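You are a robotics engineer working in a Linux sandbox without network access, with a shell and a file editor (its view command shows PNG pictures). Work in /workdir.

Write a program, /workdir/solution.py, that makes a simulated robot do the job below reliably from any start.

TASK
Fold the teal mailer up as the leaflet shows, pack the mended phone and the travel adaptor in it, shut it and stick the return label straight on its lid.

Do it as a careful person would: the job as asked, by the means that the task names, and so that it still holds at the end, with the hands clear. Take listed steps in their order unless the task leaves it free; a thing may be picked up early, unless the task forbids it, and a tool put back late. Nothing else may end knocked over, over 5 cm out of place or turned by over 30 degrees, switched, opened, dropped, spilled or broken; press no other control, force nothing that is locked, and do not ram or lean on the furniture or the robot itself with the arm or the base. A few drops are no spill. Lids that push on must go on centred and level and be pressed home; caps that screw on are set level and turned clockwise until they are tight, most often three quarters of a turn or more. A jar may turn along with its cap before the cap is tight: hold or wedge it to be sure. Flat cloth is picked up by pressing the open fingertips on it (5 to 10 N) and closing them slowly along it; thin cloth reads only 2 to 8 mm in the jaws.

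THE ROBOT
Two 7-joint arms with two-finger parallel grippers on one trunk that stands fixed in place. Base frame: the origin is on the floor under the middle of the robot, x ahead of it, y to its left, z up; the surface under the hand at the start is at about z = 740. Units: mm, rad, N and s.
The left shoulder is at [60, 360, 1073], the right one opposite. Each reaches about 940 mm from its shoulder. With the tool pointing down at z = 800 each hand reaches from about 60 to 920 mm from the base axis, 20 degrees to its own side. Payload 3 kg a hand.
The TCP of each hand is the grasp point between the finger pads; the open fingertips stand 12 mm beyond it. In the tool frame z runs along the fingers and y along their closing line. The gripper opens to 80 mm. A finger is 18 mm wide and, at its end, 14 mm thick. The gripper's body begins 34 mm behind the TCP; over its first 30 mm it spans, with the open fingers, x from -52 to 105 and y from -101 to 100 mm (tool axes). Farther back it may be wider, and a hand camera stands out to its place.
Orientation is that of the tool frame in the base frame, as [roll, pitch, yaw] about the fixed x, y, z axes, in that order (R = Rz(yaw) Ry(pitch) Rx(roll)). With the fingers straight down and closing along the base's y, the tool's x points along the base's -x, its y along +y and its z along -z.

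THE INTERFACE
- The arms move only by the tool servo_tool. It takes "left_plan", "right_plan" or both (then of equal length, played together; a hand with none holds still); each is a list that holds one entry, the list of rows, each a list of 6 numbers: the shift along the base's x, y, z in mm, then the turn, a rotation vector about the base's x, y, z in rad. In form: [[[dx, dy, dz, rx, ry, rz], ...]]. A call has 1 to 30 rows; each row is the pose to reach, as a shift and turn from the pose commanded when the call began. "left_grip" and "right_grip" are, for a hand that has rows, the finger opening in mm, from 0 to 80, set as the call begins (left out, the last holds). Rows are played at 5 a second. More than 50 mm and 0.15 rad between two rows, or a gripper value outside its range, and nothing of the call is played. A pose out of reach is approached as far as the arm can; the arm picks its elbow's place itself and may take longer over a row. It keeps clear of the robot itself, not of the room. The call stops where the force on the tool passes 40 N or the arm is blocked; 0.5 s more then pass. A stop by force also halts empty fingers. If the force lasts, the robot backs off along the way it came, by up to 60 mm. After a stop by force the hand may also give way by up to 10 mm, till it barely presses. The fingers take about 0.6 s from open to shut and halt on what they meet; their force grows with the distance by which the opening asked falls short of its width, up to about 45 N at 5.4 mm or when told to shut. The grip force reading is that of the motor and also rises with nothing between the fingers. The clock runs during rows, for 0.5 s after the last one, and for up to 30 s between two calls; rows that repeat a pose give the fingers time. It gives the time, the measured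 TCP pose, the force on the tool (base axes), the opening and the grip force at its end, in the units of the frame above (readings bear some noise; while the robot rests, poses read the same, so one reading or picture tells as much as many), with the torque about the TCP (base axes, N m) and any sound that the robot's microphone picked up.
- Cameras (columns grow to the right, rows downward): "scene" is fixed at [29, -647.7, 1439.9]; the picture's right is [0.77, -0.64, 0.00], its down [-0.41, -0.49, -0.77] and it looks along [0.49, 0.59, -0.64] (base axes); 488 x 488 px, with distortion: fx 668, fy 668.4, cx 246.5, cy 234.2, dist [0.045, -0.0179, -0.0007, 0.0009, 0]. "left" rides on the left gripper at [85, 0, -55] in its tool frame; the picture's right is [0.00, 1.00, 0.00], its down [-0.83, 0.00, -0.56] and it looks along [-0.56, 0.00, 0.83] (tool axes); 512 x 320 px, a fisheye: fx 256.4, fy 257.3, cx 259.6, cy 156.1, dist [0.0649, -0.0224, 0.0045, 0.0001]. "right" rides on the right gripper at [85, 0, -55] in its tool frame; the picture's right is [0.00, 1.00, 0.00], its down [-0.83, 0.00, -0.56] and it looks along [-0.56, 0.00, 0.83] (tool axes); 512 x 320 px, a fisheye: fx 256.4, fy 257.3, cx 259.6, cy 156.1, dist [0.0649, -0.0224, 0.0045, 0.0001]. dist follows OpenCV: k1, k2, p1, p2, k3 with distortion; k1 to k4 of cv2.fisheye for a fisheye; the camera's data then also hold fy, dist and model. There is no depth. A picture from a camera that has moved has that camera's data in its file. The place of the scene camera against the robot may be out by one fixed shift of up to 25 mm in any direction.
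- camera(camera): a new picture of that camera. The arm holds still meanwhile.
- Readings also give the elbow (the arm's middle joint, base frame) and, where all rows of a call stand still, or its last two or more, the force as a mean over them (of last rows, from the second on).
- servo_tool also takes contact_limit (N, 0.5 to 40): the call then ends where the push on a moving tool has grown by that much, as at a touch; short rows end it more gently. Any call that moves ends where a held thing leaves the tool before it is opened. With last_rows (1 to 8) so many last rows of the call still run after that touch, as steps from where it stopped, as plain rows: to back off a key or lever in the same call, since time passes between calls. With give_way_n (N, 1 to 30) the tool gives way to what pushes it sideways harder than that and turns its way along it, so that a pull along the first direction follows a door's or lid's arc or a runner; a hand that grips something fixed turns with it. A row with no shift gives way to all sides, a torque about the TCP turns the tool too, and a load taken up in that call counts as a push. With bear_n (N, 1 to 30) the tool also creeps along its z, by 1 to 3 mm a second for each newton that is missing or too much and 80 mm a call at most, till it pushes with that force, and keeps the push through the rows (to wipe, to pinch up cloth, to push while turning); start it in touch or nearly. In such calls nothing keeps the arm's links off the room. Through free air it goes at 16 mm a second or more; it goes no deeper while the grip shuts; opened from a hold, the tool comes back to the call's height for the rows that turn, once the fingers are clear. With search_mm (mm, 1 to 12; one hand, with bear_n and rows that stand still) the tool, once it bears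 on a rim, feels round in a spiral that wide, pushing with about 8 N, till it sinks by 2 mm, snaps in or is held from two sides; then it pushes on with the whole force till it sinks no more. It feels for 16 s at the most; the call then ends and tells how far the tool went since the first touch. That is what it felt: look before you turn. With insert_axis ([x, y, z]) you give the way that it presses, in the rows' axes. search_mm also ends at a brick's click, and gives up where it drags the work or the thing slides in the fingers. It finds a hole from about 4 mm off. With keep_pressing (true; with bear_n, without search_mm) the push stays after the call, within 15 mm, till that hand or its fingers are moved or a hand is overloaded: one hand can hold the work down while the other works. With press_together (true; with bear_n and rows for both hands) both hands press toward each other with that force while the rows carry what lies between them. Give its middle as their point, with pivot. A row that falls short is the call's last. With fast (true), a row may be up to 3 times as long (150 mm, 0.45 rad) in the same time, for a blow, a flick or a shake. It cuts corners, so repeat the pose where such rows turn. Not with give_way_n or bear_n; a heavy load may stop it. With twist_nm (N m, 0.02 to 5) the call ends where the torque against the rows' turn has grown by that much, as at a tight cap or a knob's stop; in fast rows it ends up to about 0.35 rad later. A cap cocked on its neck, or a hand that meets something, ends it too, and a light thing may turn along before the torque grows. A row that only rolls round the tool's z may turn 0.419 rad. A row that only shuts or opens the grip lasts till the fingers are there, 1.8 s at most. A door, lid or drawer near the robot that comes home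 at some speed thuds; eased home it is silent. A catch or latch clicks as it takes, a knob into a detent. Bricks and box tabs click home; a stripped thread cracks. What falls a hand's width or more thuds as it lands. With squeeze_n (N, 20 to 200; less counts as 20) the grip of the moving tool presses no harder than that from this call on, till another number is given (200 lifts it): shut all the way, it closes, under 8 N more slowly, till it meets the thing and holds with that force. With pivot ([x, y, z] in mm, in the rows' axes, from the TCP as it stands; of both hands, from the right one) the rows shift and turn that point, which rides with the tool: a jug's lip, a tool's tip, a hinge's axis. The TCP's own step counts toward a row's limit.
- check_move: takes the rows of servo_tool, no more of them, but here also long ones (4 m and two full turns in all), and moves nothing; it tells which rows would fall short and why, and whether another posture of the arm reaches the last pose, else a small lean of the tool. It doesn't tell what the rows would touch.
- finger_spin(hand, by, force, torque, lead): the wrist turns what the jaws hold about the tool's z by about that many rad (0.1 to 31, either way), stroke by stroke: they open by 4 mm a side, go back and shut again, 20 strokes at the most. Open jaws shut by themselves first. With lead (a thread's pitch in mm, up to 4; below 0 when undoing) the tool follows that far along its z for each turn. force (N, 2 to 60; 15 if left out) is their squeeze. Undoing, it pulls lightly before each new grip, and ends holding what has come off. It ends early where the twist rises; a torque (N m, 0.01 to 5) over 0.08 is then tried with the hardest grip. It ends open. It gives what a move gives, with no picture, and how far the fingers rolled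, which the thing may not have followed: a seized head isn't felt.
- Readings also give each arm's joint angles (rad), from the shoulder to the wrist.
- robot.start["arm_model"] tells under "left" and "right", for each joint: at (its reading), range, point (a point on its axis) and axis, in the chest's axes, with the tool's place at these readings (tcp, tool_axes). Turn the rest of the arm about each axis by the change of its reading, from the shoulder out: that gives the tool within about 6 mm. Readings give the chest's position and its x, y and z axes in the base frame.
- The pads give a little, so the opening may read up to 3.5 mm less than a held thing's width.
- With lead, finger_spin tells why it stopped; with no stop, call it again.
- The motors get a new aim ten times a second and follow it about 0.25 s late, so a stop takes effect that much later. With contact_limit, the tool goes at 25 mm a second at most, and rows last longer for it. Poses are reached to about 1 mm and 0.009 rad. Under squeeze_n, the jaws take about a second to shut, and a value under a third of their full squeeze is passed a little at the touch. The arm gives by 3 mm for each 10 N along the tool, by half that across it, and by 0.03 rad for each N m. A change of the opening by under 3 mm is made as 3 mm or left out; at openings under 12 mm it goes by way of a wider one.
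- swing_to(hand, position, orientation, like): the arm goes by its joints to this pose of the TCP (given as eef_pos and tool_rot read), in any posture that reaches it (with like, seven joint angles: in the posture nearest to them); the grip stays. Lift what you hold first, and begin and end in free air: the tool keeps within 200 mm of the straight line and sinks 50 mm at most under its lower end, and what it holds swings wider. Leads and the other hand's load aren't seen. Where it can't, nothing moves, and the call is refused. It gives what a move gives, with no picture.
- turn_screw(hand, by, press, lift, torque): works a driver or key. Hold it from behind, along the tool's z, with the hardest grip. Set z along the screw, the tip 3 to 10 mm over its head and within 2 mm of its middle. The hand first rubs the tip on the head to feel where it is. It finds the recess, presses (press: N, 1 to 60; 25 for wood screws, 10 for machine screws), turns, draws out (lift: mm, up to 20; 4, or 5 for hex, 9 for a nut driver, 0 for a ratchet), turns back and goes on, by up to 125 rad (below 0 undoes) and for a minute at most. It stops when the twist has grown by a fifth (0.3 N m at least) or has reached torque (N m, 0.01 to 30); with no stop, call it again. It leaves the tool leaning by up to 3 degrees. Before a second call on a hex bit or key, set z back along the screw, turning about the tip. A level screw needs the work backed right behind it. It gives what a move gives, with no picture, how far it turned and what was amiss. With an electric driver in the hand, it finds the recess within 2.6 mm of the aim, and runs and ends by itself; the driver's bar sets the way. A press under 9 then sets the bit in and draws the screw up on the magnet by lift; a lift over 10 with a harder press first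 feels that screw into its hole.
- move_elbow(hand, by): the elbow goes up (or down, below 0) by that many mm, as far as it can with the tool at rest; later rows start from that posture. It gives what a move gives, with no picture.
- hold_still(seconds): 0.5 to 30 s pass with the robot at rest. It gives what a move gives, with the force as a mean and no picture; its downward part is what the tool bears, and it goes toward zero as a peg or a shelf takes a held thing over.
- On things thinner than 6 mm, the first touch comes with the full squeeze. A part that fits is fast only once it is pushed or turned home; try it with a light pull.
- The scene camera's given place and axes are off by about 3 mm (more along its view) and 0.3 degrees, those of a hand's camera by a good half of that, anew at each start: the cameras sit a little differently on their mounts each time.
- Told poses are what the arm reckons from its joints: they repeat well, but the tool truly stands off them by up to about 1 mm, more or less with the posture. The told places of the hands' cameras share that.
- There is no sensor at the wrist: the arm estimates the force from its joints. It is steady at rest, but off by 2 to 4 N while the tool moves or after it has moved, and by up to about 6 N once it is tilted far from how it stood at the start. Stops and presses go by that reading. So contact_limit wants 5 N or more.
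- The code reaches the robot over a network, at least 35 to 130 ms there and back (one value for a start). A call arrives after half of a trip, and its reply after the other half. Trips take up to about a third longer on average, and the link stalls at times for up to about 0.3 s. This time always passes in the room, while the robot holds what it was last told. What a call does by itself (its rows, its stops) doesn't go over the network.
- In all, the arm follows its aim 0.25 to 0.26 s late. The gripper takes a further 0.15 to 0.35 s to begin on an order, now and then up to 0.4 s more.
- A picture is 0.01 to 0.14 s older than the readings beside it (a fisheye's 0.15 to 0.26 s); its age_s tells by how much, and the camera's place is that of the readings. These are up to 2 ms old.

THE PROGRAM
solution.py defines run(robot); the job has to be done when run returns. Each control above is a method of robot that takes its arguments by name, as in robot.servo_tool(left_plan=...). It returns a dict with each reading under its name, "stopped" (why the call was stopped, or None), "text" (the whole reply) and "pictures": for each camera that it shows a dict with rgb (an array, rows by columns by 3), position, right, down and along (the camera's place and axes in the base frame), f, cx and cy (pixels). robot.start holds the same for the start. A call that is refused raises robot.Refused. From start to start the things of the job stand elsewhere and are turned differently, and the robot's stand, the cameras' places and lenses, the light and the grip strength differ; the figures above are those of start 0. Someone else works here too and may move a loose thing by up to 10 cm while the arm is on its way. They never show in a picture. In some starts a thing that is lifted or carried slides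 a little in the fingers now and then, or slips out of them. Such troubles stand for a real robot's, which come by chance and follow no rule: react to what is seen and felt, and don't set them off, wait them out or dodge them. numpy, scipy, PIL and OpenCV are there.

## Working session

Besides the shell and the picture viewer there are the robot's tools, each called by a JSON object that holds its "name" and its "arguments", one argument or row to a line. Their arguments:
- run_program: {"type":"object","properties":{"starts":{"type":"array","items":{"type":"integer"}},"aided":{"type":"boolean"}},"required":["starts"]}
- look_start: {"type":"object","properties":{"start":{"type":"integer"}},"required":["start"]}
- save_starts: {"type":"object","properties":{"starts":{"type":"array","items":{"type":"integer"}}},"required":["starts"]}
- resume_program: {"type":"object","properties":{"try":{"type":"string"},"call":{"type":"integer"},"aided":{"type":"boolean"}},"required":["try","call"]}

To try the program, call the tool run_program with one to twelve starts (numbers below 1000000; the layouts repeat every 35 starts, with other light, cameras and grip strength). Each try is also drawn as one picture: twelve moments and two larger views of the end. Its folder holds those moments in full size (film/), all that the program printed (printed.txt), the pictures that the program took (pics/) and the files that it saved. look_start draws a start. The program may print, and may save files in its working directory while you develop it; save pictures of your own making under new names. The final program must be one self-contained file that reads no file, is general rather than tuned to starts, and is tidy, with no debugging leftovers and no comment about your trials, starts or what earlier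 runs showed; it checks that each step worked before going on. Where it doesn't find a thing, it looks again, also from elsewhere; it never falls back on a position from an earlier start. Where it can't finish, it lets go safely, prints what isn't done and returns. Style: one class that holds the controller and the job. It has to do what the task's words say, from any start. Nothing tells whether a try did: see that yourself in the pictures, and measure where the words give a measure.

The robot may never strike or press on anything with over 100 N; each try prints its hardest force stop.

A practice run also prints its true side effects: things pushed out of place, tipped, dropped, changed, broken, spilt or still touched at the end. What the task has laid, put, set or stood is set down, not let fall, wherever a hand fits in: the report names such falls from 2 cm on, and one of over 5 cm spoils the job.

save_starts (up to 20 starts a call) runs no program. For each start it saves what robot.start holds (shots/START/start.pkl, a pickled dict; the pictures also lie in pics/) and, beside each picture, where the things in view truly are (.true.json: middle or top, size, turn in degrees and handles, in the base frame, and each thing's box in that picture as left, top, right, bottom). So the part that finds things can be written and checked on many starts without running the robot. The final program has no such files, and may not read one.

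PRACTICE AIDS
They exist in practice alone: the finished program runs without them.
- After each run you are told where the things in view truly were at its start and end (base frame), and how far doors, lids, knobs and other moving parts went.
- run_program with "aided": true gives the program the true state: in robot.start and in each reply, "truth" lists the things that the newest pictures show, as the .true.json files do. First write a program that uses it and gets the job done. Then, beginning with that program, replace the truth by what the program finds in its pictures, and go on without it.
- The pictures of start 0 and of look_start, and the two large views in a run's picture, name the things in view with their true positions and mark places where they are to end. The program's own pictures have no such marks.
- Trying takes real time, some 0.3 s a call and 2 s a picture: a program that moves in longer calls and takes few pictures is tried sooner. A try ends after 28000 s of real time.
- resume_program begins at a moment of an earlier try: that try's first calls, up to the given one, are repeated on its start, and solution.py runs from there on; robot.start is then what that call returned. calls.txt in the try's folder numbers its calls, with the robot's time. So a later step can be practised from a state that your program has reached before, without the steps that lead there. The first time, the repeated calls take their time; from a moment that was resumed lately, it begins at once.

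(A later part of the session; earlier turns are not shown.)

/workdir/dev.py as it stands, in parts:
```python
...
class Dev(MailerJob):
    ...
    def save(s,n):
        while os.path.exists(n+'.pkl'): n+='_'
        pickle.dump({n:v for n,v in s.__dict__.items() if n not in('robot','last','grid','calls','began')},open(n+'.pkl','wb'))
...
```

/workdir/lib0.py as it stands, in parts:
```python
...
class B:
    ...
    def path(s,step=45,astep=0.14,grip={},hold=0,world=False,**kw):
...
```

View /tmp/pack_14004.png

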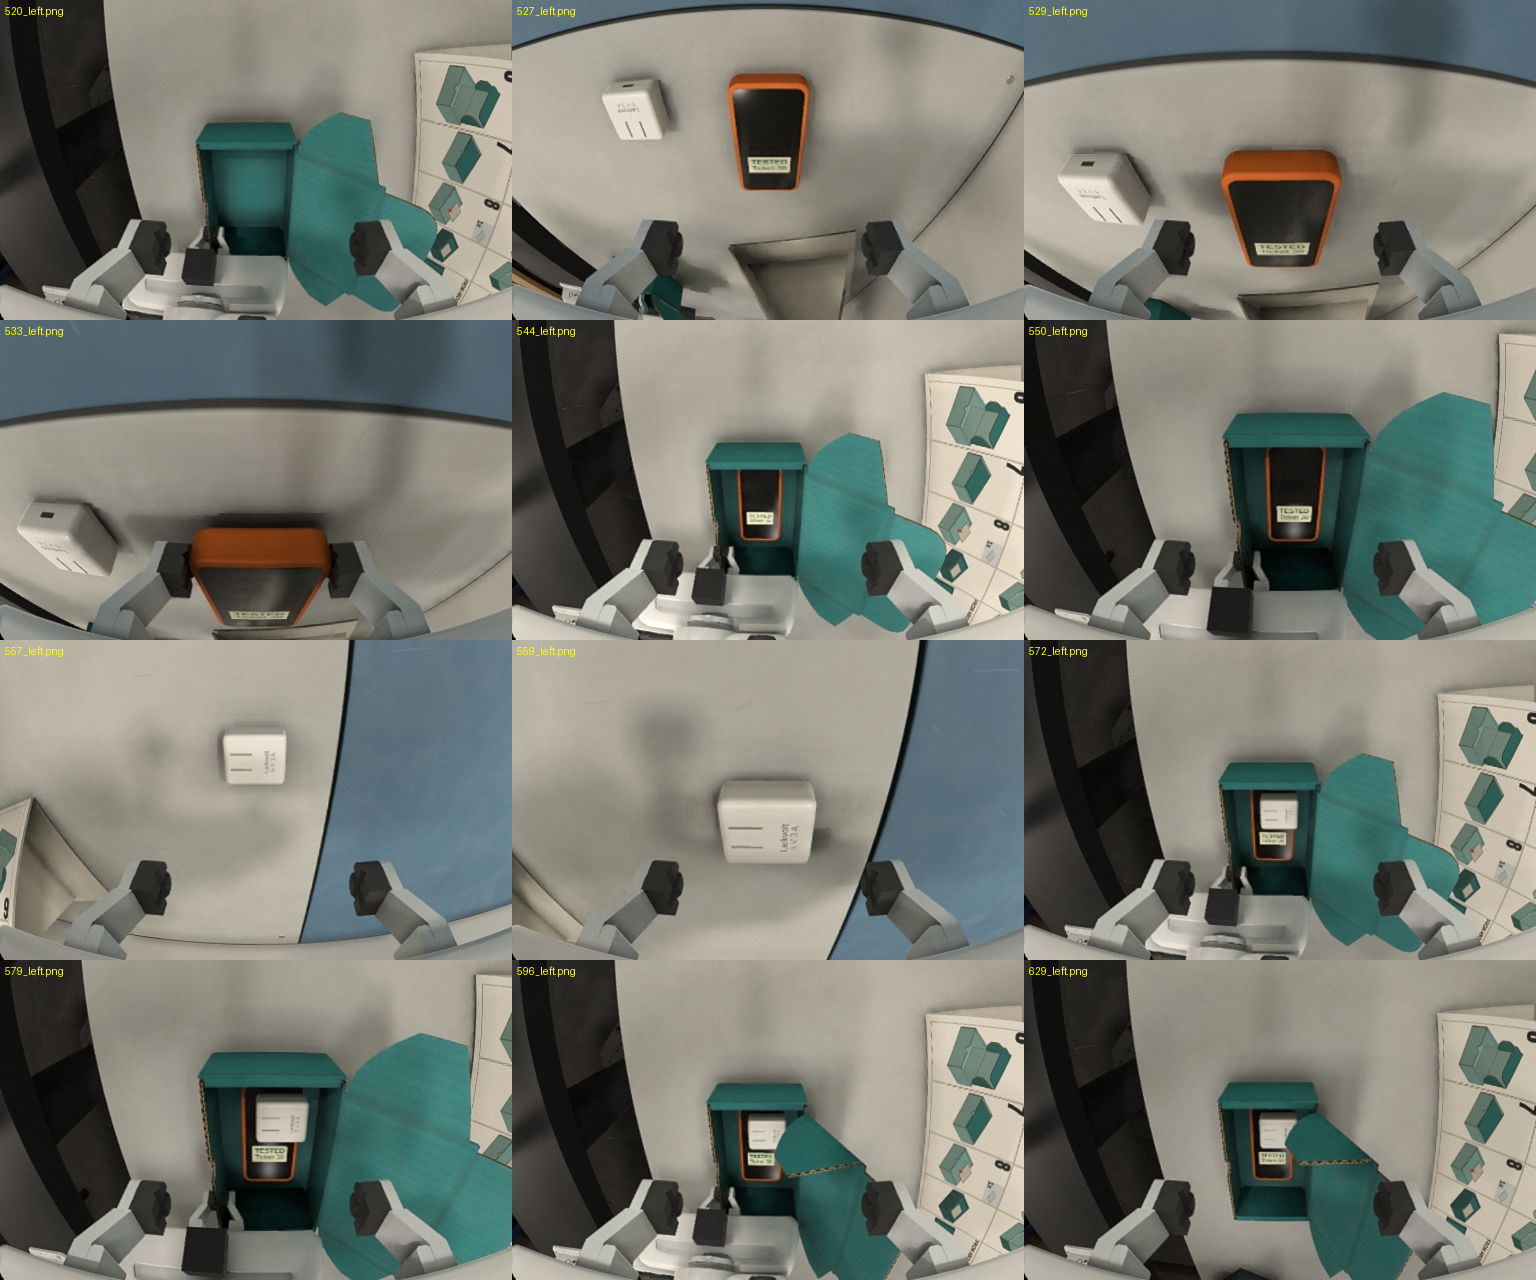

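View /tmp/pack_14014.png

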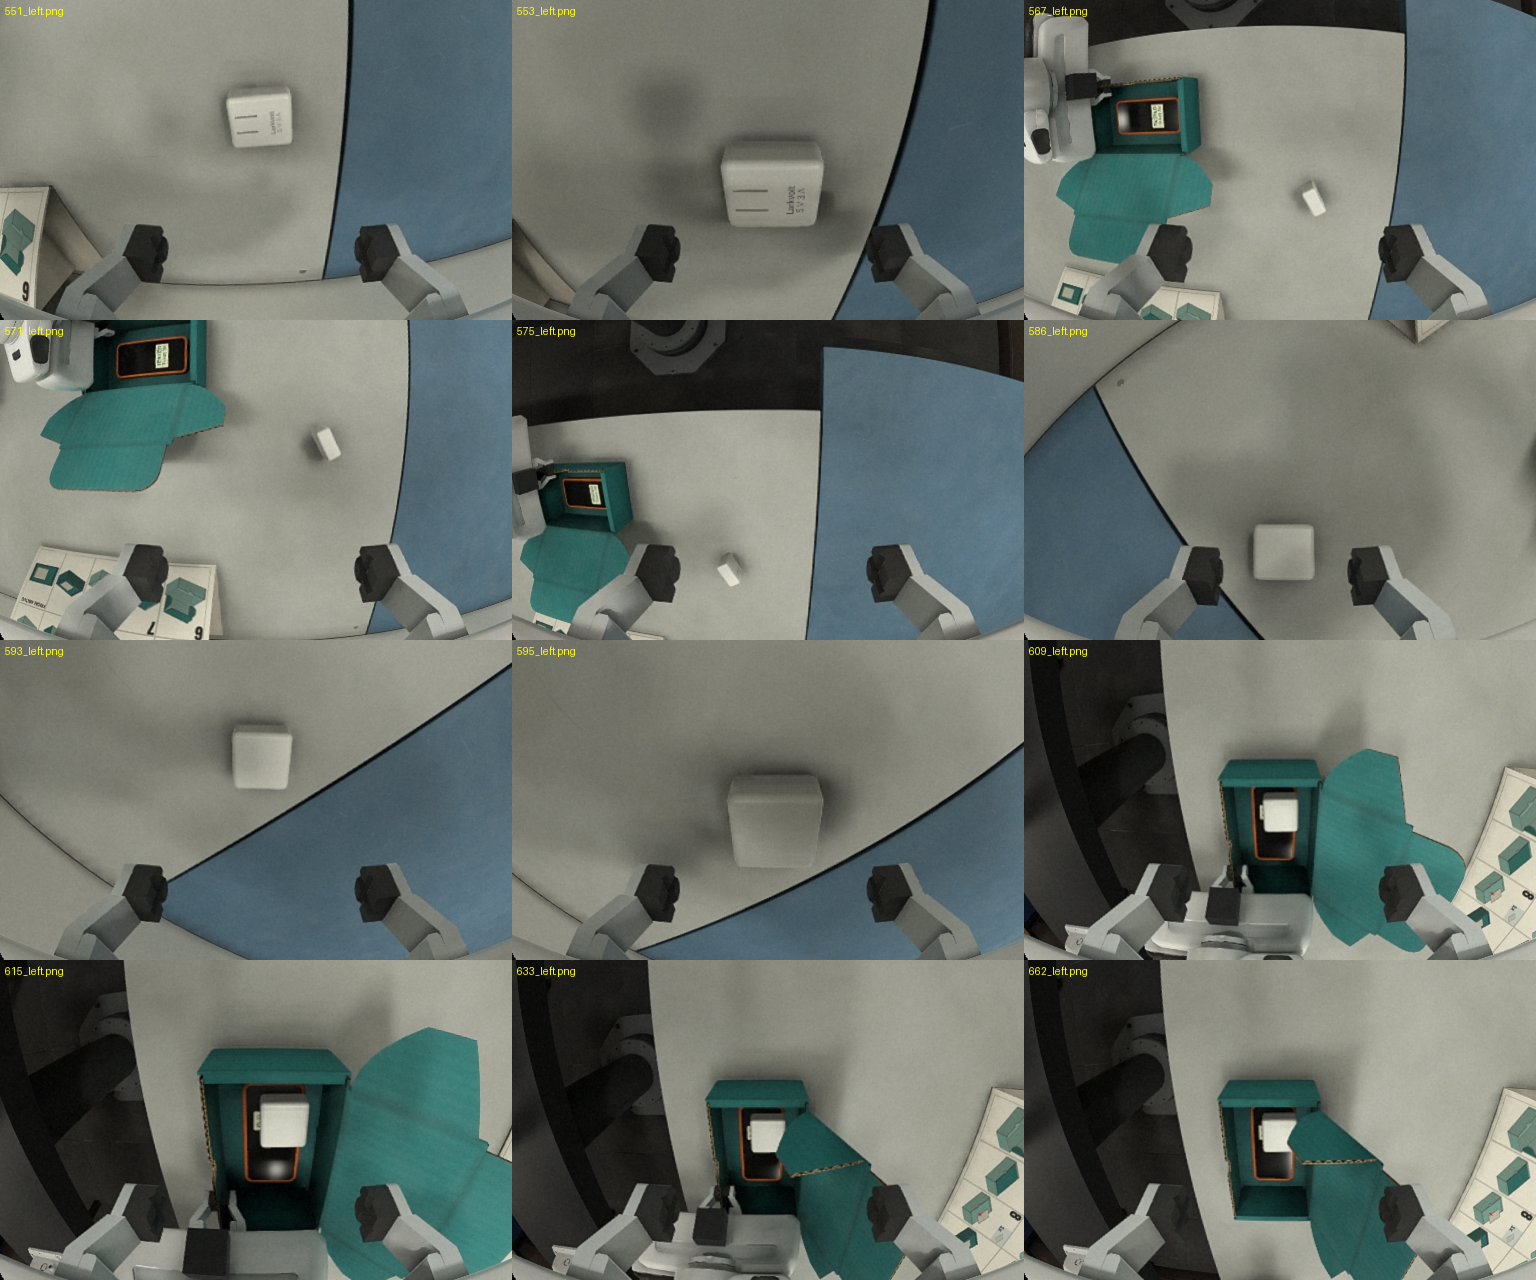

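```bash
cd /workdir && python3 - <<'E'
from PIL import Image, ImageDraw
import glob,os
W,H=512,320
im=Image.new('RGB',(W*3,H*4)); end=Image.new('RGB',(W*3,H*4))
for i,d in enumerate(sorted(glob.glob('runs/170_start*'))):
    fs=sorted(glob.glob(d+'/pics/*.png'),key=lambda f:int(os.path.basename(f).split('_')[0]))
    # longest late run of left pictures = packing; take its last but two
    runs=[];cur=[]
    for f in fs:
        if f.endswith('_left.png') and int(os.path.basename(f).split('_')[0])>350: cur.append(f)
        else:
            if cur: runs.append(cur)
            cur=[]
    if cur: runs.append(cur)
    r=max(runs,key=len)
    for target,f in ((im,r[-3]),(end,fs[-1])):
        p=Image.open(f).convert('RGB').resize((W,H)); ImageDraw.Draw(p).text((5,5),d[-5:]+' '+os.path.basename(f),fill=(255,255,0))
        target.paste(p,((i%3)*W,(i//3)*H))
im.save('/tmp/packed_all.png'); end.save('/tmp/end_all.png')
fs=[f'runs/170_start14004/pics/{n:03d}_left.png' for n in (52,54,67,72,76,77,84,86,96)]
im=Image.new('RGB',(W*3,H*3))
for i,f in enumerate(fs):
    p=Image.open(f).convert('RGB').resize((W,H)); ImageDraw.Draw(p).text((5,5),os.path.basename(f),fill=(255,255,0))
    im.paste(p,((i%3)*W,(i//3)*H))
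im.save('/tmp/slip_14004.png')
E
for d in runs/170_start*; do echo "== $d"; cat $d/printed.txt; cmp $d/solution.py solution.py; done; grep -nE "open\(|truth|pickle|imwrite|\.save\(" solution.py
```

```text
== runs/170_start14001
The mailer is folded, packed, shut and labelled.
== runs/170_start14004
The adaptor has slipped out of the jaws.
The mailer is folded, packed, shut and labelled.
== runs/170_start14009
The mailer is folded, packed, shut and labelled.
== runs/170_start14010
Trouble while trying to lock the left wall: stopped (left hand): the force on the tool passed its limit at 40 N (the readings are from after the stop); the commanded pose is now the measured one
The mailer is folded, packed, shut and labelled.
== runs/170_start14014
The adaptor has slipped out of the jaws.
The mailer is folded, packed, shut and labelled.
== runs/170_start14017
The mailer is folded, packed, shut and labelled.
== runs/170_start14019
Trouble while trying to fold the front wall: stopped in row 4 (right hand): the force on the tool passed its limit at 40 N (the readings are from after the stop); the commanded pose is now the measured one
The mailer is folded, packed, shut and labelled.
== runs/170_start14023
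The mailer is folded, packed, shut and labelled.
== runs/170_start14024
The mailer is folded, packed, shut and labelled.
== runs/170_start14027
The mailer is folded, packed, shut and labelled.
== runs/170_start14030
The mailer is folded, packed, shut and labelled.
== runs/170_start14034
The mailer is folded, packed, shut and labelled.
```

View /tmp/packed_all.png

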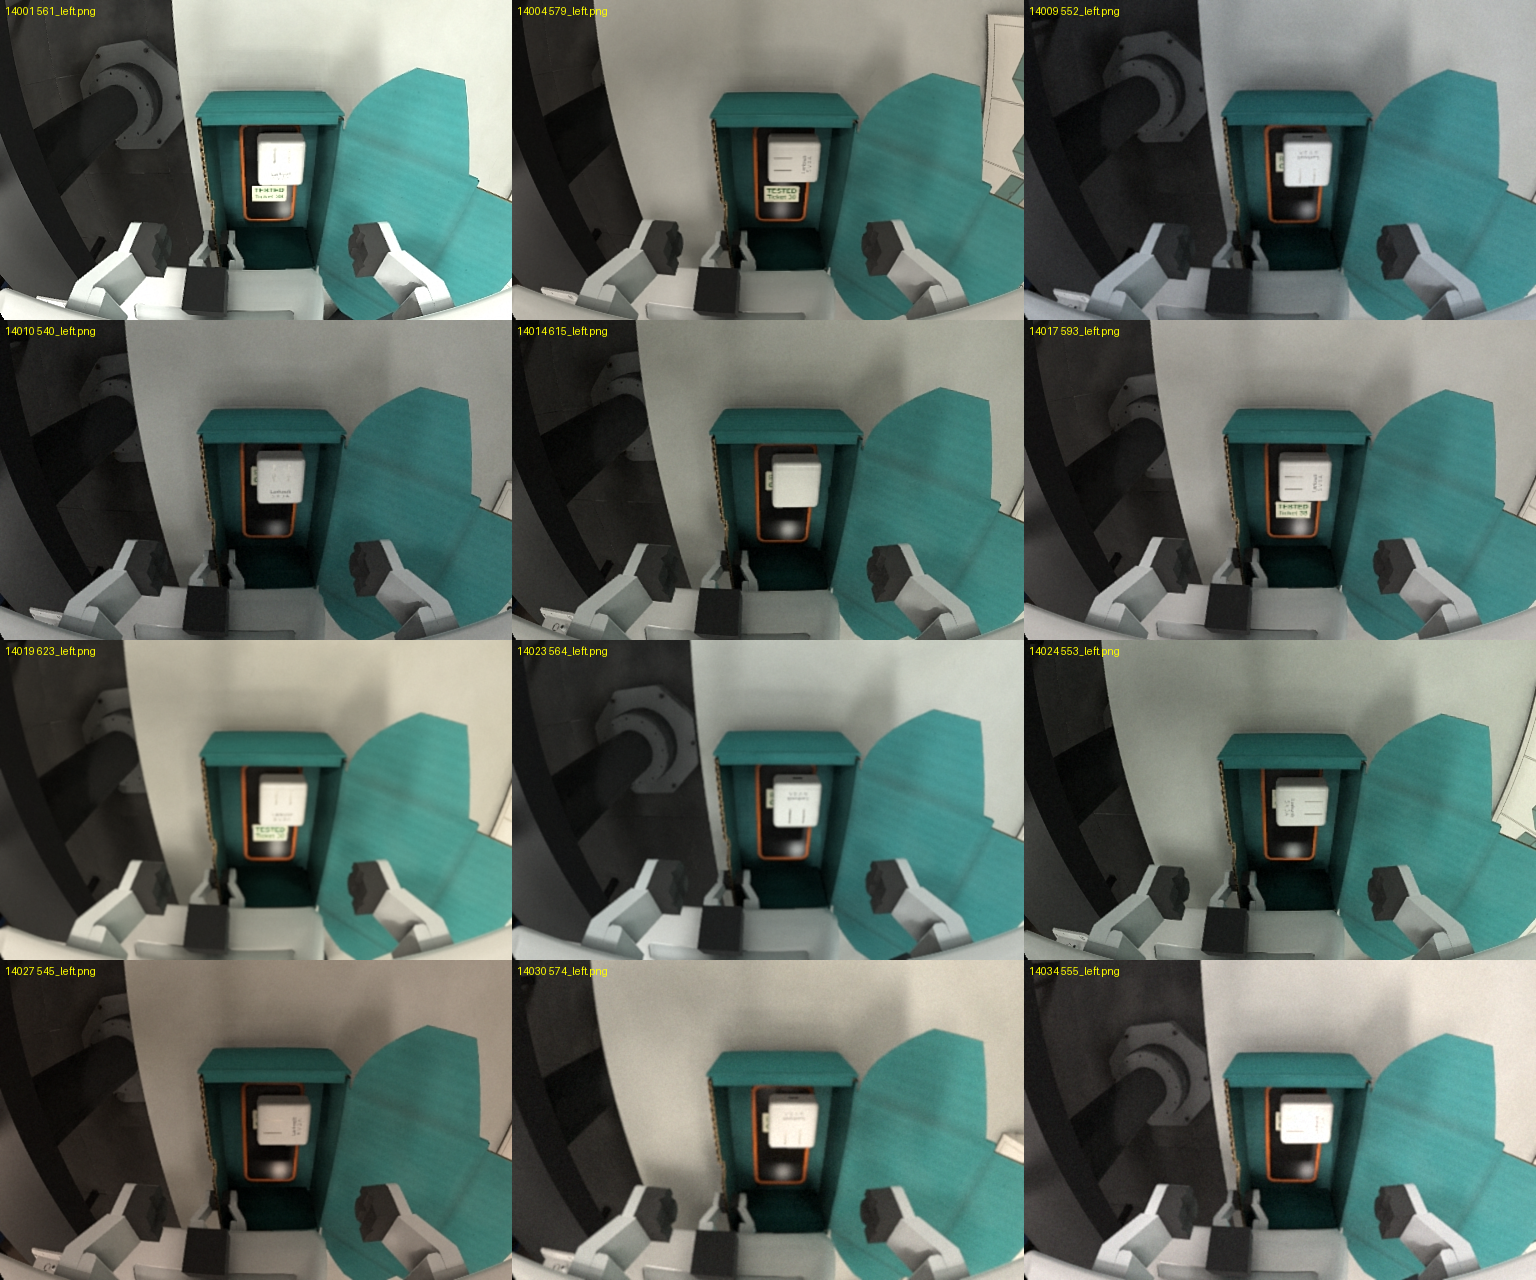

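View /tmp/end_all.png

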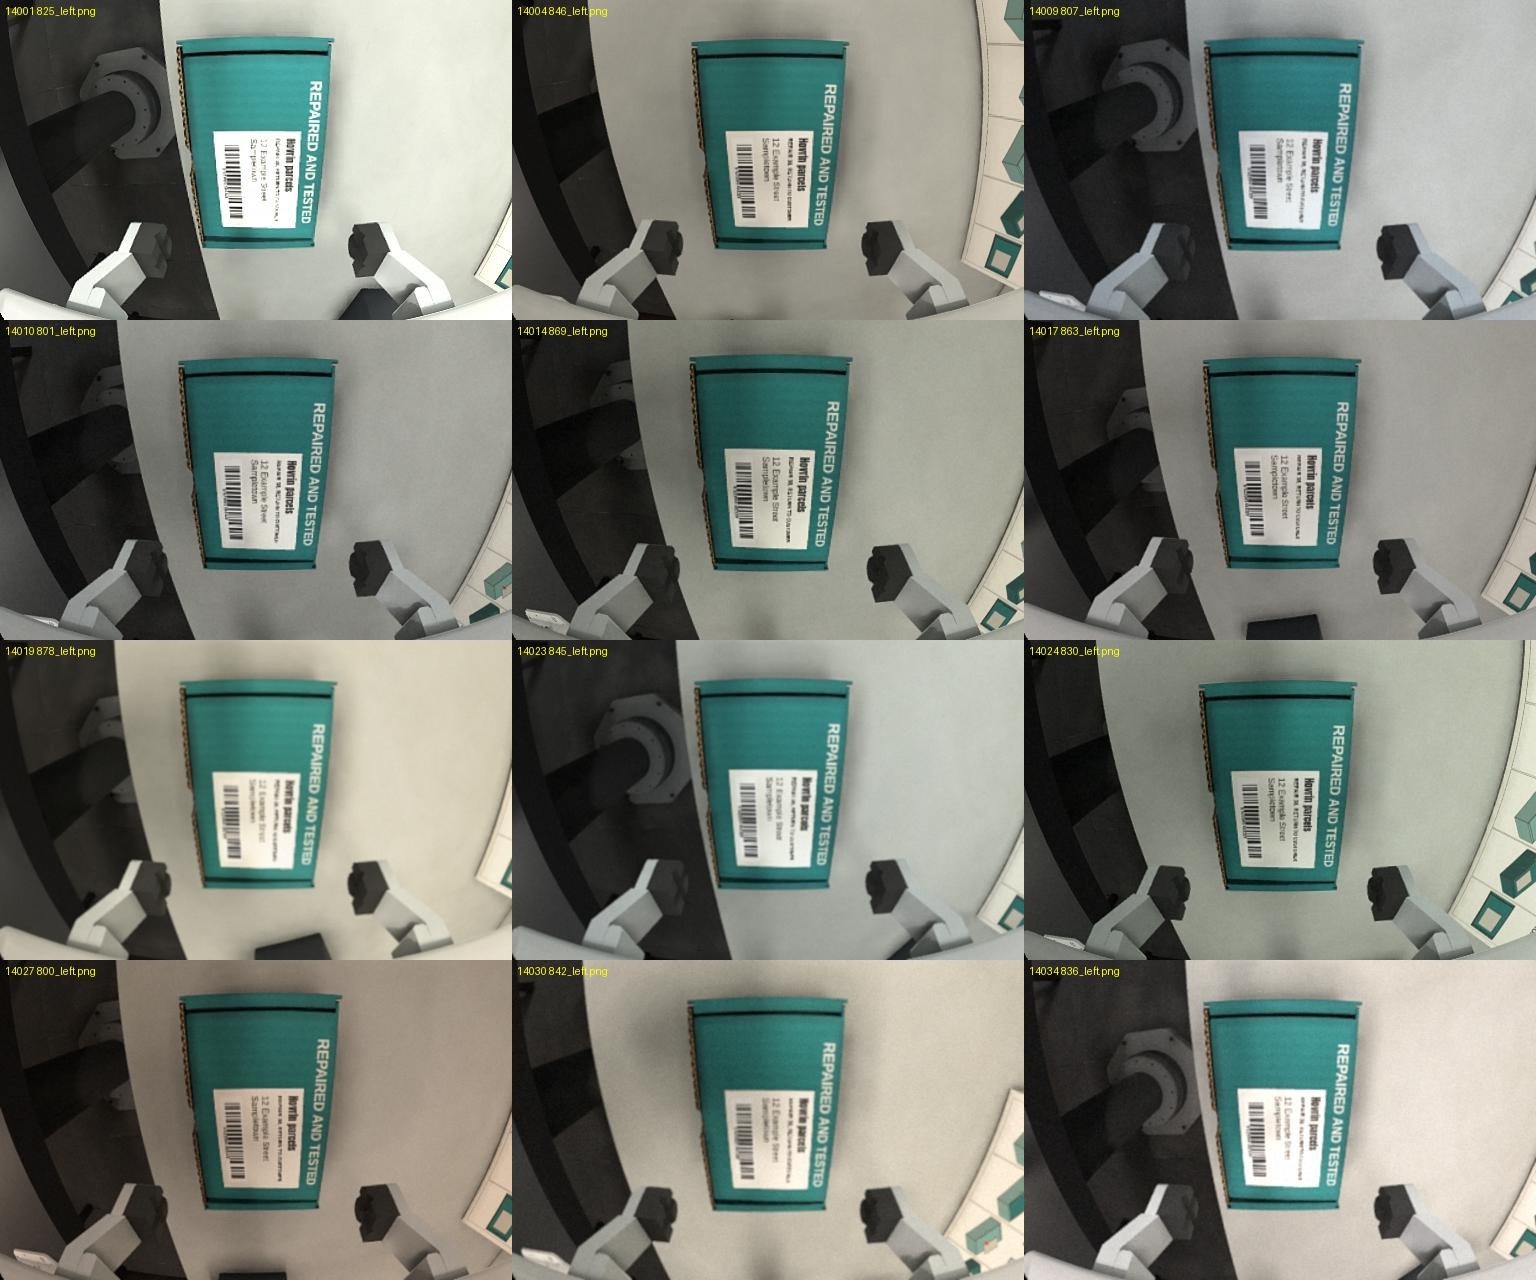

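View /tmp/slip_14004.png

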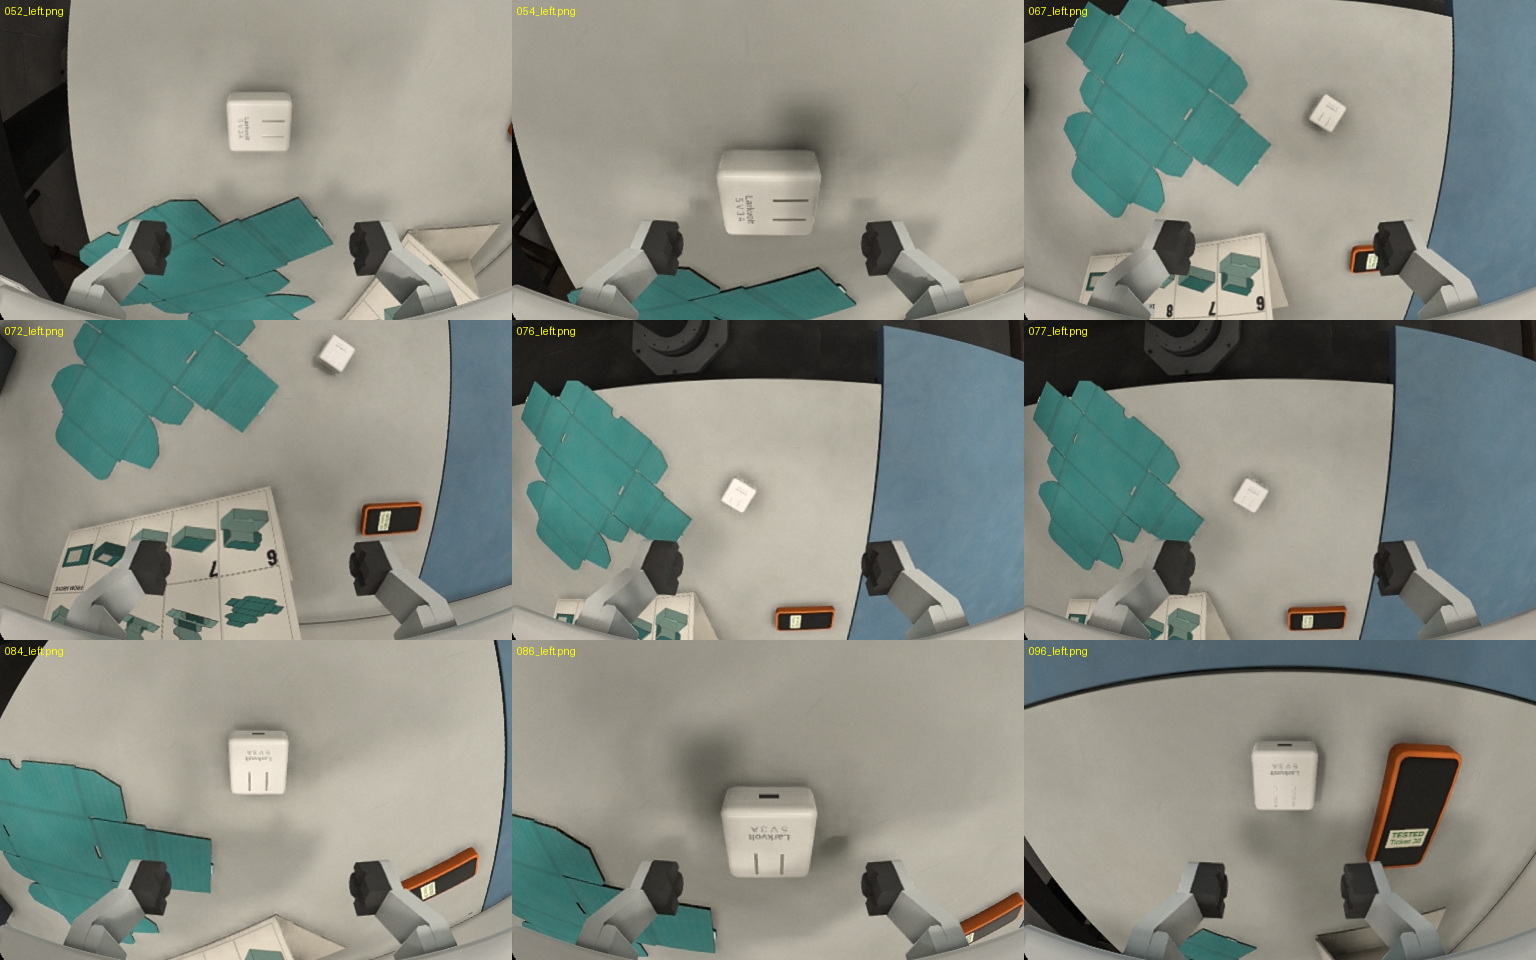

